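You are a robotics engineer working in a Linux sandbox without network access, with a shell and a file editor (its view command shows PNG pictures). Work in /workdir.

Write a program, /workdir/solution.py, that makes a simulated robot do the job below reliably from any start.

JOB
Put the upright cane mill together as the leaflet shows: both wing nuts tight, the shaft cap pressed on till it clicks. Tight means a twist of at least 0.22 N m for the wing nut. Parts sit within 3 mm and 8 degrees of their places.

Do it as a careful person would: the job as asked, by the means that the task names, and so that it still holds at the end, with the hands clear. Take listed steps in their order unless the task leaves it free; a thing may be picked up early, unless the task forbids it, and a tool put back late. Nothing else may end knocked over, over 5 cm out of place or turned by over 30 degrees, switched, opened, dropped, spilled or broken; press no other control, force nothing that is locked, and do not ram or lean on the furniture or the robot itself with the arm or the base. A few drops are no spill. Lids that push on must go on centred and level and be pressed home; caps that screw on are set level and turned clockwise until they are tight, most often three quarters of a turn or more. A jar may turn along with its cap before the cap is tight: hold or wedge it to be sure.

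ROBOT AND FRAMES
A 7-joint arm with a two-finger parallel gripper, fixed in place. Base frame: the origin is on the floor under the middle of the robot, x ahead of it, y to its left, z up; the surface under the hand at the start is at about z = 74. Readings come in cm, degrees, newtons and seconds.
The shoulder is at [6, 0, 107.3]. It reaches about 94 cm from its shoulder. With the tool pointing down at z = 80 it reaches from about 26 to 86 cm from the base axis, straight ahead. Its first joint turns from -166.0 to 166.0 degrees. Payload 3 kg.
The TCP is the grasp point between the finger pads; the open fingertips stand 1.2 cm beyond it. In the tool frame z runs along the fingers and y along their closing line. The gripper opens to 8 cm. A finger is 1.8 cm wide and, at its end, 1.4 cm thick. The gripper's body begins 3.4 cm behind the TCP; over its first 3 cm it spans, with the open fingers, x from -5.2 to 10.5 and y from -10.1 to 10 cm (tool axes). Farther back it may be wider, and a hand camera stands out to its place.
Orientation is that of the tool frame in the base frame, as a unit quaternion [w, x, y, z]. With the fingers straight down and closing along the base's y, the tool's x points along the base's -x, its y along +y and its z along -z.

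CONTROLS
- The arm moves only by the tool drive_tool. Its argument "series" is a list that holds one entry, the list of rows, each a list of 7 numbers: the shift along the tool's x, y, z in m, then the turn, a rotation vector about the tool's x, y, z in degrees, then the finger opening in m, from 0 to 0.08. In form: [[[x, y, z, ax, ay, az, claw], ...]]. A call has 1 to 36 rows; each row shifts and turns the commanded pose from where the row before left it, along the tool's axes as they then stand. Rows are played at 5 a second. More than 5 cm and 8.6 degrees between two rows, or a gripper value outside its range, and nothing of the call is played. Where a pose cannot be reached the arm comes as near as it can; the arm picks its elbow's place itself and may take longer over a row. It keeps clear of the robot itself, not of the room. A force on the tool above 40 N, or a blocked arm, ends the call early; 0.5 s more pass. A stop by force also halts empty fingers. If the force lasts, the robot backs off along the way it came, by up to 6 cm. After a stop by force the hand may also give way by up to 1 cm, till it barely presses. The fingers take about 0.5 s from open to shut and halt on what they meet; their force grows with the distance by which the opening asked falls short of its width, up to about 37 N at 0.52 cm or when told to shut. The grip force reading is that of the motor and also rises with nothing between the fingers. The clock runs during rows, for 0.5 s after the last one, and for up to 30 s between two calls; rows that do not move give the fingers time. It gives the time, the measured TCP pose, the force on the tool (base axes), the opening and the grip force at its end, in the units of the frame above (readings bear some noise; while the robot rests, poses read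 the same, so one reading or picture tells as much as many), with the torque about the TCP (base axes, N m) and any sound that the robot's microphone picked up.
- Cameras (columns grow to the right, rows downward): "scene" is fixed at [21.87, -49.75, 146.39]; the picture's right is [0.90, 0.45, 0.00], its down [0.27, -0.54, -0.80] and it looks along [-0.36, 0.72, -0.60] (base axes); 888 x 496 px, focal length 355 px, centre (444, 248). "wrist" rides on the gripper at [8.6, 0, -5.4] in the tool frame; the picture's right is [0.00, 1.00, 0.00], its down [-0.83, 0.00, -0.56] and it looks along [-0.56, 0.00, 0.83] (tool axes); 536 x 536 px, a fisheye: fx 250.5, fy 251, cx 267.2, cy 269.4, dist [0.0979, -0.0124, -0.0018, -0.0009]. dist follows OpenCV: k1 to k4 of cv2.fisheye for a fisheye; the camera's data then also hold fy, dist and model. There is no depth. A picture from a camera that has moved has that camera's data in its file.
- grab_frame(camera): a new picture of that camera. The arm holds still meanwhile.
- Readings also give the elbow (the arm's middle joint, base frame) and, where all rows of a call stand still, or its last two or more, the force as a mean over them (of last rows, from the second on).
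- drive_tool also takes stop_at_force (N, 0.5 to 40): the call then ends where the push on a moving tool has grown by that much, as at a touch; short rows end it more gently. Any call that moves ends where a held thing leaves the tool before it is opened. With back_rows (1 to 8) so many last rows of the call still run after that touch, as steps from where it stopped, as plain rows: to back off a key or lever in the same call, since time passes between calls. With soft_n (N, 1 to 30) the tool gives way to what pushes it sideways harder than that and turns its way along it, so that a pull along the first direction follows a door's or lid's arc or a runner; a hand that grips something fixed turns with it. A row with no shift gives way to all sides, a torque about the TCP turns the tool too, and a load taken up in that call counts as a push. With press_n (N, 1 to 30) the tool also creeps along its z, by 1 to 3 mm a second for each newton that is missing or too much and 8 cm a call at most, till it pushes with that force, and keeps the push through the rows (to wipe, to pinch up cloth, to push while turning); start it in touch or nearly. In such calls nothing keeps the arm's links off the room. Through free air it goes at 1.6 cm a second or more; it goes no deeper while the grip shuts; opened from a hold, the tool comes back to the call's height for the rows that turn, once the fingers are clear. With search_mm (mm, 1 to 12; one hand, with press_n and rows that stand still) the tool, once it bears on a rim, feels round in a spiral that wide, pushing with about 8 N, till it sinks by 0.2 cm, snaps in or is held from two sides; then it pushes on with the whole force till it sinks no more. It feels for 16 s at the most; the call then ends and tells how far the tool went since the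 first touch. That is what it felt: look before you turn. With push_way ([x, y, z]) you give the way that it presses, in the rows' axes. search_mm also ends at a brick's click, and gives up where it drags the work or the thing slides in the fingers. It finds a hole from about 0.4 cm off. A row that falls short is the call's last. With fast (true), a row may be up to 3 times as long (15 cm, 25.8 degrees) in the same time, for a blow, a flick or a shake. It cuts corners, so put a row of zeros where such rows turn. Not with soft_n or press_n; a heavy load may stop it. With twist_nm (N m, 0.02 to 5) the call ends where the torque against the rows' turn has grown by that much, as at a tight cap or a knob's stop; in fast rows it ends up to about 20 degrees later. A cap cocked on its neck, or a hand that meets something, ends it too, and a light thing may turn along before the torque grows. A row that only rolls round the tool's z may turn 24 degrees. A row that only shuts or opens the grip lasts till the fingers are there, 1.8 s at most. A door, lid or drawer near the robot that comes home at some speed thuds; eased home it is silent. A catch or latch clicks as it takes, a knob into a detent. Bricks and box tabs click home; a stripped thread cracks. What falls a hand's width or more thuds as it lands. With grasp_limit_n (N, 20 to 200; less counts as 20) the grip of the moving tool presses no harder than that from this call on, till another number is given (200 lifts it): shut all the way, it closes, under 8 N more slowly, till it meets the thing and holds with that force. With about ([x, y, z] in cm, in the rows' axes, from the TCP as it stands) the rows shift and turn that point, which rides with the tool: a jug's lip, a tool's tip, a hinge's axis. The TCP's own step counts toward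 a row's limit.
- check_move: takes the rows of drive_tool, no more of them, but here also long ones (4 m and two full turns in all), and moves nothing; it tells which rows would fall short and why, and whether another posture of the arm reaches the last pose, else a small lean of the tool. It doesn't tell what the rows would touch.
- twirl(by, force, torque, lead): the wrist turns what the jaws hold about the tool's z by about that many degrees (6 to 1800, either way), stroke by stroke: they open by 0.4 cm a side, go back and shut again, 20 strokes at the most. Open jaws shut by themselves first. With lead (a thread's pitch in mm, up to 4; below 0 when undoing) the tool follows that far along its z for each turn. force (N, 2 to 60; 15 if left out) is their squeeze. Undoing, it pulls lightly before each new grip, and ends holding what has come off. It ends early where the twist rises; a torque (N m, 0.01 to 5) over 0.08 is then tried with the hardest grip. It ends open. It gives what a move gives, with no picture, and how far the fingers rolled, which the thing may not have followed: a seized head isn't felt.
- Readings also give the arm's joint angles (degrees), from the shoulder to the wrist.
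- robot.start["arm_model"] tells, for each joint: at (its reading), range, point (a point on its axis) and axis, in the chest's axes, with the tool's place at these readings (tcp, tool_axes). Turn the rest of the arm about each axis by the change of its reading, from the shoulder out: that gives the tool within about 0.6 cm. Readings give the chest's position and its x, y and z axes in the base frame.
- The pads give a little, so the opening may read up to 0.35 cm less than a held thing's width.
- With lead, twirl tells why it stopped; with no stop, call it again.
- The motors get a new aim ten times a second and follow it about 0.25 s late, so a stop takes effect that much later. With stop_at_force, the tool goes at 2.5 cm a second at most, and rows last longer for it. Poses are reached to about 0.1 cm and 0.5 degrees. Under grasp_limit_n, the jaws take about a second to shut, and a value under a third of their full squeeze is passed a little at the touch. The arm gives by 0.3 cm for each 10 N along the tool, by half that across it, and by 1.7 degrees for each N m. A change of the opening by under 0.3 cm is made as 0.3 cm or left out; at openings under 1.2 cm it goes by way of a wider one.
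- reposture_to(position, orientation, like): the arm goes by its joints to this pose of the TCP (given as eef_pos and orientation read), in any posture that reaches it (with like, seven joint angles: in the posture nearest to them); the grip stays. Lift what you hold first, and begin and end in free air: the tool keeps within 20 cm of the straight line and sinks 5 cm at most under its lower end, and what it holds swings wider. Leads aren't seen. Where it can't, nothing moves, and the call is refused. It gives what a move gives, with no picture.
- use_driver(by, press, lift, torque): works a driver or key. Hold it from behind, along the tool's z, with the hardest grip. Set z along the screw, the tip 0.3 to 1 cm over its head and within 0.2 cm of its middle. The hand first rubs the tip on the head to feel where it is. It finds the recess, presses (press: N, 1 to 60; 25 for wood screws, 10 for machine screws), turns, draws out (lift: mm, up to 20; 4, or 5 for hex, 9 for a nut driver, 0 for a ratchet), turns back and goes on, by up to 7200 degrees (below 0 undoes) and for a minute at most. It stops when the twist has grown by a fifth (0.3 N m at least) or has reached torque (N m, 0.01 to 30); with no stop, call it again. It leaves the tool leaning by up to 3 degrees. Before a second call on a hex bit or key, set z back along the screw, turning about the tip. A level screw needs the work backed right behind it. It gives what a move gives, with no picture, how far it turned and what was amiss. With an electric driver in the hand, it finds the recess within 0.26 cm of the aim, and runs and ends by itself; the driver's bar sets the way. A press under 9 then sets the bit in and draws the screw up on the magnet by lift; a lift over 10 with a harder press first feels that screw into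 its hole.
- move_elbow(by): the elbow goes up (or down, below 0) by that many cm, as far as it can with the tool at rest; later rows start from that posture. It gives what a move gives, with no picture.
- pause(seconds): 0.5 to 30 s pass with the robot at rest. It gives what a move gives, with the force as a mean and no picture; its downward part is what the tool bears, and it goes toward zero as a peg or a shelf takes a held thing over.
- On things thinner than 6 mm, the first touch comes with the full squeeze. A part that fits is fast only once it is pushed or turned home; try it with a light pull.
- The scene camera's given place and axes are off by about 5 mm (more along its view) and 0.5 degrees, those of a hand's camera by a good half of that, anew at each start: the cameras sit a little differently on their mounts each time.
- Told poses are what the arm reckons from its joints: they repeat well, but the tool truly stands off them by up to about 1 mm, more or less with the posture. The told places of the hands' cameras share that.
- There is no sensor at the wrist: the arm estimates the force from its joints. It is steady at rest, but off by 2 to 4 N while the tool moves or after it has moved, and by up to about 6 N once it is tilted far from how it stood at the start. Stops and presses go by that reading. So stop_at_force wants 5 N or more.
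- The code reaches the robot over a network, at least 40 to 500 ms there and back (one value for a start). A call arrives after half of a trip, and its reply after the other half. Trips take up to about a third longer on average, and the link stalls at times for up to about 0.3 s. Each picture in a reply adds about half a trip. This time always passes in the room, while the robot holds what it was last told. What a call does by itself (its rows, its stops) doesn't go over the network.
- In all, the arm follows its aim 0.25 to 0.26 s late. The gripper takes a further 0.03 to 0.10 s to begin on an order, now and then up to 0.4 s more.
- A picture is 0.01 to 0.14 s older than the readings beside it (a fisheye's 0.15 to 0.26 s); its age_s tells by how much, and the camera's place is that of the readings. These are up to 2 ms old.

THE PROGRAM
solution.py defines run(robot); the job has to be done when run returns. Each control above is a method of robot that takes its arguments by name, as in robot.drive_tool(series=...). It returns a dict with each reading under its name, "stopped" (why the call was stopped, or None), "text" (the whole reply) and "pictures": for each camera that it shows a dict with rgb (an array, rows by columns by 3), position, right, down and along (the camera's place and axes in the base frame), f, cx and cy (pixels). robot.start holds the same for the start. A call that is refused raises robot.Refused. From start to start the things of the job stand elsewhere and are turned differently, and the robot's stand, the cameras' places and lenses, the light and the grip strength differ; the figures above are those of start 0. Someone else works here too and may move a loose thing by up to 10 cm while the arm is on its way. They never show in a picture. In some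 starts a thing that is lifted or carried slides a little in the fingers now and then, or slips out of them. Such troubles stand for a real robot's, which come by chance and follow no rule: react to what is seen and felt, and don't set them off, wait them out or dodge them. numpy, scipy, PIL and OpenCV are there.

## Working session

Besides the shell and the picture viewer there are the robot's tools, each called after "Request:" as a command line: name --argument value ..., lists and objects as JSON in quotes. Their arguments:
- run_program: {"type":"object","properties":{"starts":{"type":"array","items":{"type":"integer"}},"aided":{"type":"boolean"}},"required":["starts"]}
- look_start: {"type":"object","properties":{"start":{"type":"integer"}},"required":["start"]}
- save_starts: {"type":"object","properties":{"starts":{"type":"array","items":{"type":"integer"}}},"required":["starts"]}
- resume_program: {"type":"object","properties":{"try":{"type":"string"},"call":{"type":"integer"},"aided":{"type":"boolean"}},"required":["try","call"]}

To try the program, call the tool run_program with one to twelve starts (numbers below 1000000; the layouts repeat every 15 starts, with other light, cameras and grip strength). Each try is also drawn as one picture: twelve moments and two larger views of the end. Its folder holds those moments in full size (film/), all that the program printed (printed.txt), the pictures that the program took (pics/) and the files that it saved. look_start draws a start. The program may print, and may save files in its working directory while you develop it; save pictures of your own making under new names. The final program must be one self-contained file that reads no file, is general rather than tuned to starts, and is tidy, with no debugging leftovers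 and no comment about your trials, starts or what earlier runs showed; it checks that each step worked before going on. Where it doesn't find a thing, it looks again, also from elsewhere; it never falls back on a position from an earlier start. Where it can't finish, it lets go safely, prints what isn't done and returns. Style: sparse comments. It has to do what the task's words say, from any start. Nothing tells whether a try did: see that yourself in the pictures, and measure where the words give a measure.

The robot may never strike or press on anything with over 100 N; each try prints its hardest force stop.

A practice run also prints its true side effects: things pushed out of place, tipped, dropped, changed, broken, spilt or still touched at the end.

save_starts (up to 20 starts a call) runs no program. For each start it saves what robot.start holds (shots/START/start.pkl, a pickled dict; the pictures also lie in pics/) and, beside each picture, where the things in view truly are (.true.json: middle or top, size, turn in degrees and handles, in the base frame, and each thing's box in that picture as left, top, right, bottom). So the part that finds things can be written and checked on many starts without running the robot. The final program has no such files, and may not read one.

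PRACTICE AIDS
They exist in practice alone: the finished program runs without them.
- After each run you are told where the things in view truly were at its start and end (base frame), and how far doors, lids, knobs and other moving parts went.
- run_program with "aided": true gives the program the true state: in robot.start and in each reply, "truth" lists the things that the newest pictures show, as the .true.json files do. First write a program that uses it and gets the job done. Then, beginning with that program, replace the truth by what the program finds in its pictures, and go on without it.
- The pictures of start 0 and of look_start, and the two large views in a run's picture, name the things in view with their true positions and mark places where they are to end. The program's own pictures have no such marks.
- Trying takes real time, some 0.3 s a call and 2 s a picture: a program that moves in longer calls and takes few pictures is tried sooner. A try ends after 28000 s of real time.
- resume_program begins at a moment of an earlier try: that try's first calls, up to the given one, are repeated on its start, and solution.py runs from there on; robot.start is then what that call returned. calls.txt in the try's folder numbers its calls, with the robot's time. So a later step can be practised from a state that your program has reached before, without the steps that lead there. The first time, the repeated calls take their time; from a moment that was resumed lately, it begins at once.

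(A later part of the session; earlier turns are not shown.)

View /workdir/v/a.png

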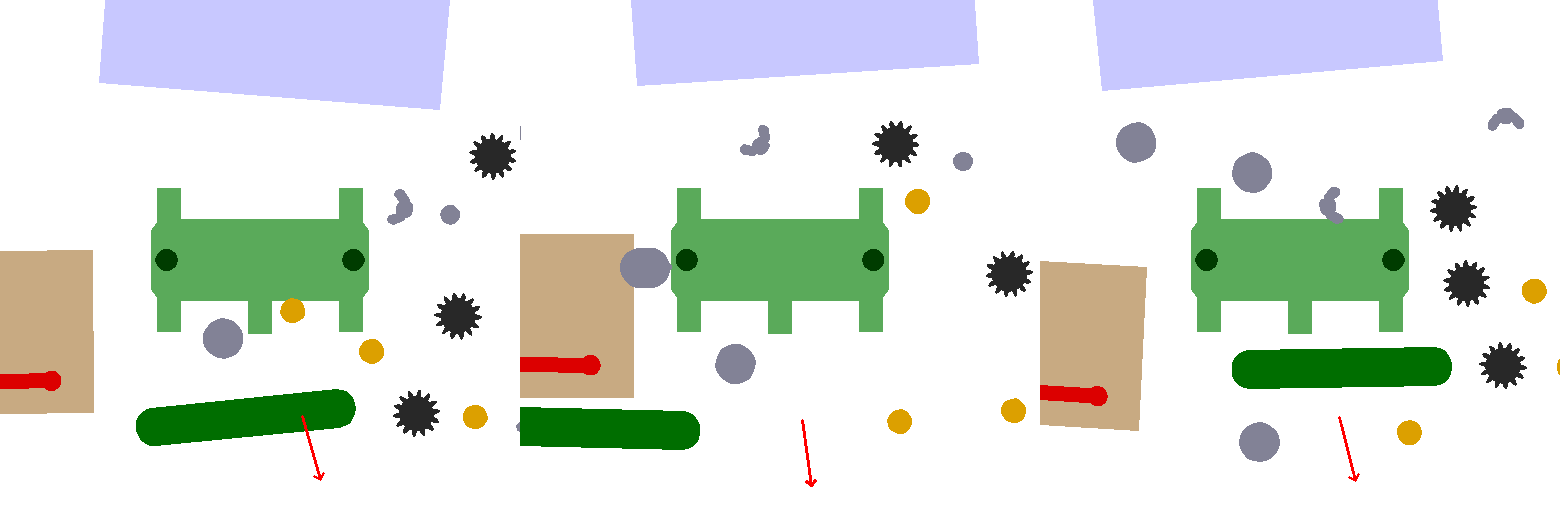

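```bash
cd /workdir; ls; wc -l src/*.py
```

```text
both.sh
build.sh
core.py
dev.py
e1.py
e10.py
e11.py
e12.py
e13.py
e14.py
e15.py
e16.py
e17.py
e18.py
e19.py
e2.py
e20.py
e21.py
e3.py
e4.py
e5.py
e6.py
e7.py
e8.py
e9.py
lib0.py
mk.sh
mount0.pkl
pics
replay.py
res.py
runs
rv.py
shots
solution.py
src
start0
sv.py
t1.py
t10.py
t2.py
t3.py
t4.py
t5.py
t6.py
t7.py
t8.py
t9.py
t_base.py
t_dev.py
t_nut.py
t_skill.py
tab.py
v
vis.py
   236 src/a_geom.py
   185 src/b_shapes.py
   244 src/c_vision.py
   277 src/d_find.py
   179 src/e_arm.py
   148 src/f_plan.py
   107 src/g_grasps.py
   192 src/h_world.py
   195 src/j_look.py
   400 src/k_job.py
  2163 total
```

```bash
cd /workdir; cat src/a_geom.py src/b_shapes.py
```

```text
"""Assembles the upright cane mill. Lengths are in cm, angles in degrees, poses are 4x4 matrices."""
import collections
import copy
import functools
import itertools

import cv2
import numpy as np
from scipy import ndimage
from scipy.spatial import ConvexHull, cKDTree
from scipy.spatial.transform import Rotation

EX, EY, UP = np.eye(3)
TOOL_DOWN = np.diag([-1.0, 1.0, -1.0, 1.0])


# ---------------------------------------------------------------- geometry

def unit(v):
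    v = np.asarray(v, float)
    return v / (np.linalg.norm(v, axis=-1, keepdims=True) + 1e-12)


def shift(*xyz):
    T = np.eye(4)
    T[:3, 3] = xyz[0] if len(xyz) == 1 else xyz
    return T


def spin(rotvec, pivot=(0, 0, 0)):
    T = np.eye(4)
    T[:3, :3] = Rotation.from_rotvec(rotvec, degrees=True).as_matrix()
    T[:3, 3] = pivot - T[:3, :3] @ pivot
    return T


def rx(angle):
    return spin(EX * angle)


def ry(angle):
    return spin(EY * angle)


def rz(angle):
    return spin(UP * angle)


def inv(T):
    out = np.eye(4)
    out[:3, :3] = T[:3, :3].T
    out[:3, 3] = -T[:3, :3].T @ T[:3, 3]
    return out


def apply(T, points):
    return np.asarray(points, float) @ T[:3, :3].T + T[:3, 3]


def rotvec(T):
    return Rotation.from_matrix(T[:3, :3]).as_rotvec(degrees=True)


def heading(v):
    return float(np.degrees(np.arctan2(v[1], v[0])))


def toward(angle):
    return np.array([np.cos(np.radians(angle)), np.sin(np.radians(angle)), 0.0])


def yaw_of(T):
    return heading(T[:3, 0])


def tilt_of(T):
    return float(np.degrees(np.arccos(np.clip(T[2, 2], -1, 1))))


def wrap(angle, period=360.0):
    return (angle + period / 2) % period - period / 2


def gap(A, B):
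    return float(np.linalg.norm(A[:3, 3] - B[:3, 3]))


def flat_gap(A, B):
    return float(np.linalg.norm(A[:2, 3] - B[:2, 3]))


def between(A, B, t):
    T = A @ spin(rotvec(inv(A) @ B) * t)
    T[:3, 3] = A[:3, 3] * (1 - t) + B[:3, 3] * t
    return T


def raised(T, height):
    return shift(0, 0, height) @ T


def ring(radius, count, z=0.0, phase=0.0):
    a = np.radians(phase) + np.arange(count) * 2 * np.pi / count
    return np.stack([radius * np.cos(a), radius * np.sin(a), np.full(count, z)], 1)


def cuboid(xs, ys, zs):
    return np.array(list(itertools.product(xs, ys, zs)), float)


class Solid:
    """A convex body."""

    def __init__(self, points):
        hull = ConvexHull(points)
        planes = np.unique(np.round(hull.equations, 4), axis=0)
        self.normals, self.offsets = planes[:, :3], planes[:, 3]
        self.corners, self.faces = hull.points[hull.vertices], hull.points[hull.simplices]
        self.centre = (self.corners.min(0) + self.corners.max(0)) / 2
        self.radius = np.linalg.norm(self.corners - self.centre, axis=1).max()

    def distance(self, points):
        return (points @ self.normals.T + self.offsets).max(-1)

    def hides(self, points, eye):
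        rays = eye - points
        t = np.clip(((self.centre - points) * rays).sum(1) / (rays * rays).sum(1), 0, 1)
        hidden = np.linalg.norm(points + t[:, None] * rays - self.centre, axis=1) < self.radius
        if hidden.any():
            depth = points[hidden] @ self.normals.T + self.offsets + 0.03
            rate = rays[hidden] @ self.normals.T + 1e-12
            t = -depth / rate
            enter = np.where(rate < 0, t, 0).max(1).clip(0)
            hidden[hidden] = np.where(rate > 0, t, 1).min(1) > enter
        return hidden


class Shape:
    """A union of convex bodies with the edges that a camera sees on it."""

    def __init__(self, spacing=0.15, grain=0.35):
        self.spacing, self.grain = spacing, grain
        self.solids, self.cones = [], []
        self.edges = np.zeros((0, 4, 3))
        self.tags = np.zeros(0, object)

    def _add(self, points, tangents, one, other, tag):
        new = np.stack(np.broadcast_arrays(points, tangents, one, other), 1)
        self.edges = np.concatenate([self.edges, new])
        self.tags = np.concatenate([self.tags, [tag] * len(new)])

    def body(self, points):
        self.solids.append(Solid(points))

    def line(self, a, b, one, other=None, tag=''):
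        a, b = np.asarray(a, float), np.asarray(b, float)
        n = max(1, round(np.linalg.norm(b - a) / self.spacing))
        t = (np.arange(n)[:, None] + 0.5) / n
        self._add(a + t * (b - a), unit(b - a), one, one if other is None else other, tag)

    def circle(self, radius, z, one=(0, 1), other=(0, 1), at=(0, 0), tag=''):
        """one and other are the (radial, axial) normals of the faces that meet there."""
        out = ring(1.0, max(12, round(2 * np.pi * radius / self.spacing)))
        self._add(out * radius + [*at, z], np.cross(UP, out),
                  out * one[0] + UP * one[1], out * other[0] + UP * other[1], tag)

    def round(self, r0, z0, z1, r1=None, at=(0, 0), rims=(True, True), tag=''):
        r1 = r0 if r1 is None else r1
        self.body(np.vstack([ring(r0, 20, z0), ring(r1, 20, z1)]) + [*at, 0])
        self.cones.append((np.array([*at, 0.0]), r0, z0, r1, z1, tag))
        side = unit([z1 - z0, r0 - r1])
        if rims[0]:
            self.circle(r0, z0, side, (0, -1), at, tag + ' foot')
        if rims[1]:
            self.circle(r1, z1, side, (0, 1), at, tag + ' top')

    def outline(self, corners, z, up=1, walls=True, T=np.eye(4), tag=''):
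        """The edges of a flat face; its corners go counter-clockwise."""
        pts = apply(T, [[x, y, z] for x, y in np.asarray(corners)[:, :2]])
        face = T[:3, 2] * up
        for a, b in zip(pts, np.roll(pts, -1, 0)):
            self.line(a, b, face, unit(np.cross(b - a, T[:3, 2])) if walls else face, tag)

    def prism(self, corners, z0, z1, T=np.eye(4), solid=True, uprights=True, tag=''):
        flat = np.array([[x, y, 0] for x, y in np.asarray(corners)[:, :2]], float)
        if solid:
            self.body(apply(T, np.vstack([flat + UP * z0, flat + UP * z1])))
        self.outline(corners, z0, -1, T=T, tag=tag + ' foot')
        self.outline(corners, z1, 1, T=T, tag=tag + ' top')
        if uprights:
            walls = unit(np.cross(np.roll(flat, -1, 0) - flat, UP)) @ T[:3, :3].T
            for p, one, other in zip(flat, walls, np.roll(walls, 1, 0)):
                self.line(apply(T, p + UP * z0), apply(T, p + UP * z1), one, other, tag + ' side')

    def hides(self, points, eye):
        hidden = np.zeros(len(points), bool)
        for solid in self.solids:
            hidden |= solid.hides(points, eye)
        return hidden

    def distance(self, points):
        return np.min([solid.distance(points) for solid in self.solids], 0)

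    def points(self):
        """Points all over the surface."""
        points = []
        for face in (face for solid in self.solids for face in solid.faces):
            n = int(np.linalg.norm(face - np.roll(face, 1, 0), axis=1).max() / 0.3) + 1
            i, j = np.nonzero(np.add.outer(np.arange(n + 1), np.arange(n + 1)) <= n)
            points.append(np.stack([i, j, n - i - j], 1) / n @ face)
        points = np.vstack(points)
        points = points[self.distance(points) > -0.05]
        return points[np.unique(np.round(points / self.grain), axis=0, return_index=True)[1]]

    def contour(self, eye):
        """Points, tangents and tags of the edges and silhouettes seen from eye."""
        rays = unit(eye - self.edges[:, 0])
        facing = np.maximum((rays * self.edges[:, 2]).sum(1), (rays * self.edges[:, 3]).sum(1)) > 0.05
        points, tangents, tags = [self.edges[facing, 0]], [self.edges[facing, 1]], [self.tags[facing]]
        for at, r0, z0, r1, z1, tag in self.cones:
            e = eye - at
            cosine = (r0 + (r1 - r0) * (e[2] - z0) / (z1 - z0)) / (np.hypot(e[0], e[1]) + 1e-9)
            if abs(cosine) < 0.95:
                n = max(1, round((z1 - z0) / self.spacing))
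                t = (np.arange(n)[:, None] + 0.5) / n
                for sign in (-1, 1):
                    out = toward(heading(e) + sign * np.degrees(np.arccos(cosine)))
                    a, b = at + out * r0 + UP * z0, at + out * r1 + UP * z1
                    points.append(a + t * (b - a))
                    tangents.append(np.tile(unit(b - a), (n, 1)))
                    tags.append(np.array([tag + ' wall'] * n, object))
        points, tangents, tags = np.vstack(points), np.vstack(tangents), np.concatenate(tags)
        seen = ~self.hides(points, eye)
        return points[seen], tangents[seen], tags[seen]


# ---------------------------------------------------------------- the parts and the hand

TABLE = 74.0
PITCH = 5.1
POST_X = 11.5
TRAY_Z = 3.6
BOSS_Z = 5.6
POST_Z = 14.8
STUD_Z = 17.8
RACK_Z = 2.6
TEETH = 14


def rounded_box(x, y, radius, steps=5):
    return np.vstack([ring(radius, 4 * steps, phase=90 * k)[:steps + 1, :2] + [sx * (x - radius), sy * (y - radius)]
                      for k, (sx, sy) in enumerate([(1, 1), (-1, 1), (-1, -1), (1, -1)])])


def hexagon(flats):
    return ring(flats / np.sqrt(3), 6, phase=30)


def make_frame():
    """x runs to the right as seen from the spout, which lies on the -y side."""
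    s = Shape(0.3, 0.6)
    tray = rounded_box(13.4, 5.0, 2.0)
    for sign in (-1, 1):
        s.body(cuboid((-12, 12), (4.7 * sign, 4.95 * sign), (2, TRAY_Z + 0.75)))
        s.body(cuboid((13.05 * sign, 13.35 * sign), (-3.5, 3.5), (2, TRAY_Z + 0.75)))
        s.body(np.vstack([cuboid((9.8 * sign, 12.6 * sign), (-8.8, 8.8), (0, 0.4)),
                          cuboid((10.2 * sign, 12.2 * sign), (-4.5, 4.5), (2.6,))]))
    s.body(cuboid((-1.4, 1.4), (-9.0, -4.5), (2.2, 4.0)))
    s.body(np.vstack([np.c_[tray, np.full(len(tray), z)] for z in (0.0, TRAY_Z)]))
    s.outline(tray, TRAY_Z + 0.8, tag='tray')
    for x in (-PITCH, 0, PITCH):
        s.round(1.79, TRAY_Z, BOSS_Z, at=(x, 0), rims=(False, True), tag=f'boss{x}')
        s.circle(1.075, BOSS_Z - 0.03, at=(x, 0), tag=f'bore{x}')
    for x in (-POST_X, POST_X):
        s.round(1.3, TRAY_Z, POST_Z, 1.1, at=(x, 0), rims=(False, True), tag=f'post{x}')
        s.round(0.39, POST_Z, STUD_Z - 0.15, at=(x, 0), rims=(False, False), tag=f'stud{x}')
        s.round(0.39, STUD_Z - 0.15, STUD_Z, 0.3, at=(x, 0), rims=(False, True), tag=f'studtip{x}')
    return s


def make_bush():
    s = Shape()
    s.round(1.0, 0.06, 1.4, rims=(True, False), tag='barrel')
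    s.round(1.48, 1.4, 2.18, tag='flange')
    s.circle(0.78, 2.2, tag='bore')
    return s


def make_gear():
    s = Shape()
    tooth = np.array([[2.1, -0.27], [2.5, -0.23], [2.85, -0.07], [2.85, 0.07], [2.5, 0.23], [2.1, 0.27]])
    teeth = [apply(rz(k * 360 / TEETH), np.c_[tooth, np.zeros(6)]) for k in range(TEETH)]
    s.prism(np.vstack(teeth), 0, 1.2, solid=False, uprights=False, tag='teeth')
    s.body(np.vstack([ring(2.12, 20), ring(2.12, 20, 1.2)]))
    for t in teeth:
        s.body(np.vstack([t, t + UP * 1.2]))
    s.round(1.35, 1.2, 2.2, rims=(False, True), tag='hub')
    s.outline(hexagon(1.7), 2.2, walls=False, tag='hex')
    return s


def make_roller(long):
    s = Shape(0.2)
    s.round(0.69, 0.1, 2.0, rims=(False, False), tag='stub')
    s.round(2.43, 2.05, 7.83, tag='drum')
    s.prism(hexagon(1.55), 7.85, 9.8, tag='hex')
    if long:
        s.round(0.69, 9.8, 12.4, rims=(False, True), tag='journal')
        s.prism(hexagon(1.1), 12.5, 15.5, tag='drive')
        s.round(0.4, 15.5, 17.05, rims=(False, False), tag='tip')
        s.round(0.4, 17.05, 17.2, 0.27, rims=(False, True), tag='tipend')
    else:
        s.round(0.69, 9.8, 12.9, rims=(False, False), tag='journal')
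        s.round(0.69, 12.9, 13.1, 0.53, rims=(False, True), tag='tipend')
    return s


def make_plate():
    s = Shape(0.3)
    s.prism(rounded_box(13.5, 2.32, 2.1), 0, 1.4, uprights=False, tag='plate')
    for z, up in ((0, -1), (1.4, 1)):
        for x, radius in ((-POST_X, 0.47), (-PITCH, 1.09), (0, 1.09), (PITCH, 1.09), (POST_X, 0.47)):
            s.circle(radius, z, (0, up), (0, up), (x, 0), f'hole{x}')
    return s


def make_nut():
    s = Shape(0.12)
    s.round(0.95, 0, 1.3, 0.73, tag='body')
    s.circle(0.48, 0, (0, -1), (0, -1), tag='bore')
    wing = np.array([[0.85, 0.3], [1.33, 0.38], [2.18, 1.5], [2.15, 2.05], [1.85, 2.38], [1.3, 2.3], [0.68, 1.25]])
    for turn in (0, 180):
        s.prism(wing, -0.17, 0.17, rz(turn) @ rx(90), uprights=False, tag='wing')
    return s


def make_cap():
    s = Shape()
    s.round(1.1, 0.03, 1.2, rims=(True, False), tag='side')
    s.round(1.1, 1.2, 1.45, 1.16, rims=(False, False), tag='bead')
    s.round(1.16, 1.45, 1.92, 0.92, rims=(False, True), tag='crown')
    return s


def make_crank():
    """The hub's foot is the origin; the arm runs along x."""
    s = Shape(0.25)
    s.round(1.28, 0, 3.35, tag='hub')
    s.outline(hexagon(1.12), 3.38, walls=False, tag='hex')
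    s.prism([(0.5, -0.87), (15.4, -0.87), (15.4, 0.87), (0.5, 0.87)], 2.45, 3.35, uprights=False, tag='arm')
    s.round(1.2, 4.6, 8.6, at=(14.75, 0), rims=(False, False), tag='handle')
    s.body(np.vstack([ring(0.8, 12, 3.35), ring(1.15, 12, 4.6), ring(1.15, 12, 8.6), ring(0.9, 12, 9.6)]) + [14.75, 0, 0])
    return s


def make_rack():
    s = Shape(0.5, 0.8)
    s.prism([(-12, -10), (12, -10), (12, 10), (-12, 10)], 0, RACK_Z, uprights=False, tag='board')
    s.body(cuboid((3.2, 5.4), (-8.4, -3.0), (RACK_Z, 5.0)))
    for x in (-8, 0, 8):
        s.circle(0.8, RACK_Z, at=(x, 5), tag='hole')
    return s


def make_leaflet():
    s = Shape(0.8, 1.0)
    card = [(-21, 0), (21, 0), (21, 30), (-21, 30)]
    s.outline(card, 0, walls=False, T=rx(62), tag='card')
    s.body(np.vstack([apply(rx(62), np.c_[card, np.zeros(4)]), cuboid((-21, 21), (15,), (0,))]))
    return s


def make_finger():
    """The finger on the +y side, its pad's face at y = 0."""
    s = Shape()
    s.body(cuboid((-0.92, 0.92), (0, 1.5), (-0.62, 1.22)))
    s.body(np.vstack([cuboid((-0.92, 0.92), (0.75, 1.6), (-0.55,)), cuboid((-1.08, 1.08), (1.6, 2.7), (-2.5,))]))
    s.body(cuboid((-1.08, 1.08), (0.9, 2.7), (-4.0, -2.5)))
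    return s


def make_pad_marks():
    """The edges of the two pads with the fingers wide open."""
    s = Shape(0.06)
    for flip in (1, -1):
        for a, b, face in (((0.87, 0.15, 0.9), (0.87, 0.75, 0.9), EX), ((0.87, 0.93, -0.4), (0.87, 0.93, 0.75), EX),
                           ((0.87, 1.45, -0.4), (0.87, 1.45, 0.75), EX), ((-0.83, 0.15, -0.58), (-0.83, 0.65, -0.58), EX),
                           ((-0.65, 0.8, -0.58), (0.65, 0.8, -0.58), -UP)):
            s.line(*(np.array([a, b]) + 4 * EY) * [1, flip, 1], face)
    return s


def make_palm():
    s = Shape()
    s.body(np.vstack([cuboid((-1.6, 1.6), (-9.6, 9.6), (-3.6,)), cuboid((-2.2, 2.2), (-10.3, 10.3), (-4.8,)),
                      cuboid((-2.7, 2.7), (-10.3, 10.3), (-11.0,))]))
    return s


def make_hand():
    """All that is fixed to the tool, apart from the fingers."""
    s = make_palm()
    s.body(cuboid((-5.25, -2.5), (-1.7, 1.7), (-8.6, -4.7)))
    s.body(apply(shift(9.2, 0, -6.9) @ ry(-34), cuboid((-1.35, 1.35), (-1.35, 1.35), (-1.3, 1.3))))
    s.body(np.vstack([cuboid((2.5,), (-0.6, 0.6), (-10.5, -9.0)), cuboid((8.5,), (-0.6, 0.6), (-8.2, -6.6))]))
    s.body(cuboid((-4.2, 4.2), (-10.3, 10.8), (-16.5, -11.5)))
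    s.body(np.vstack([ring(5.0, 8, -11.0), ring(5.5, 8, -27.0)]))
    return s


HAND = make_hand()
FRAME, FINGER, PAD_MARKS, PALM = make_frame(), make_finger(), make_pad_marks(), make_palm()
SHAPES = {'bush': make_bush(), 'gear': make_gear(), 'short': make_roller(False), 'long': make_roller(True),
          'plate': make_plate(), 'nut': make_nut(), 'cap': make_cap(), 'crank': make_crank(),
          'frame': FRAME, 'rack': make_rack(), 'leaflet': make_leaflet()}


def finger_poses(tool, opening):
    return [tool @ rz(turn) @ shift(0, opening / 2, 0) for turn in (0, 180)]
```

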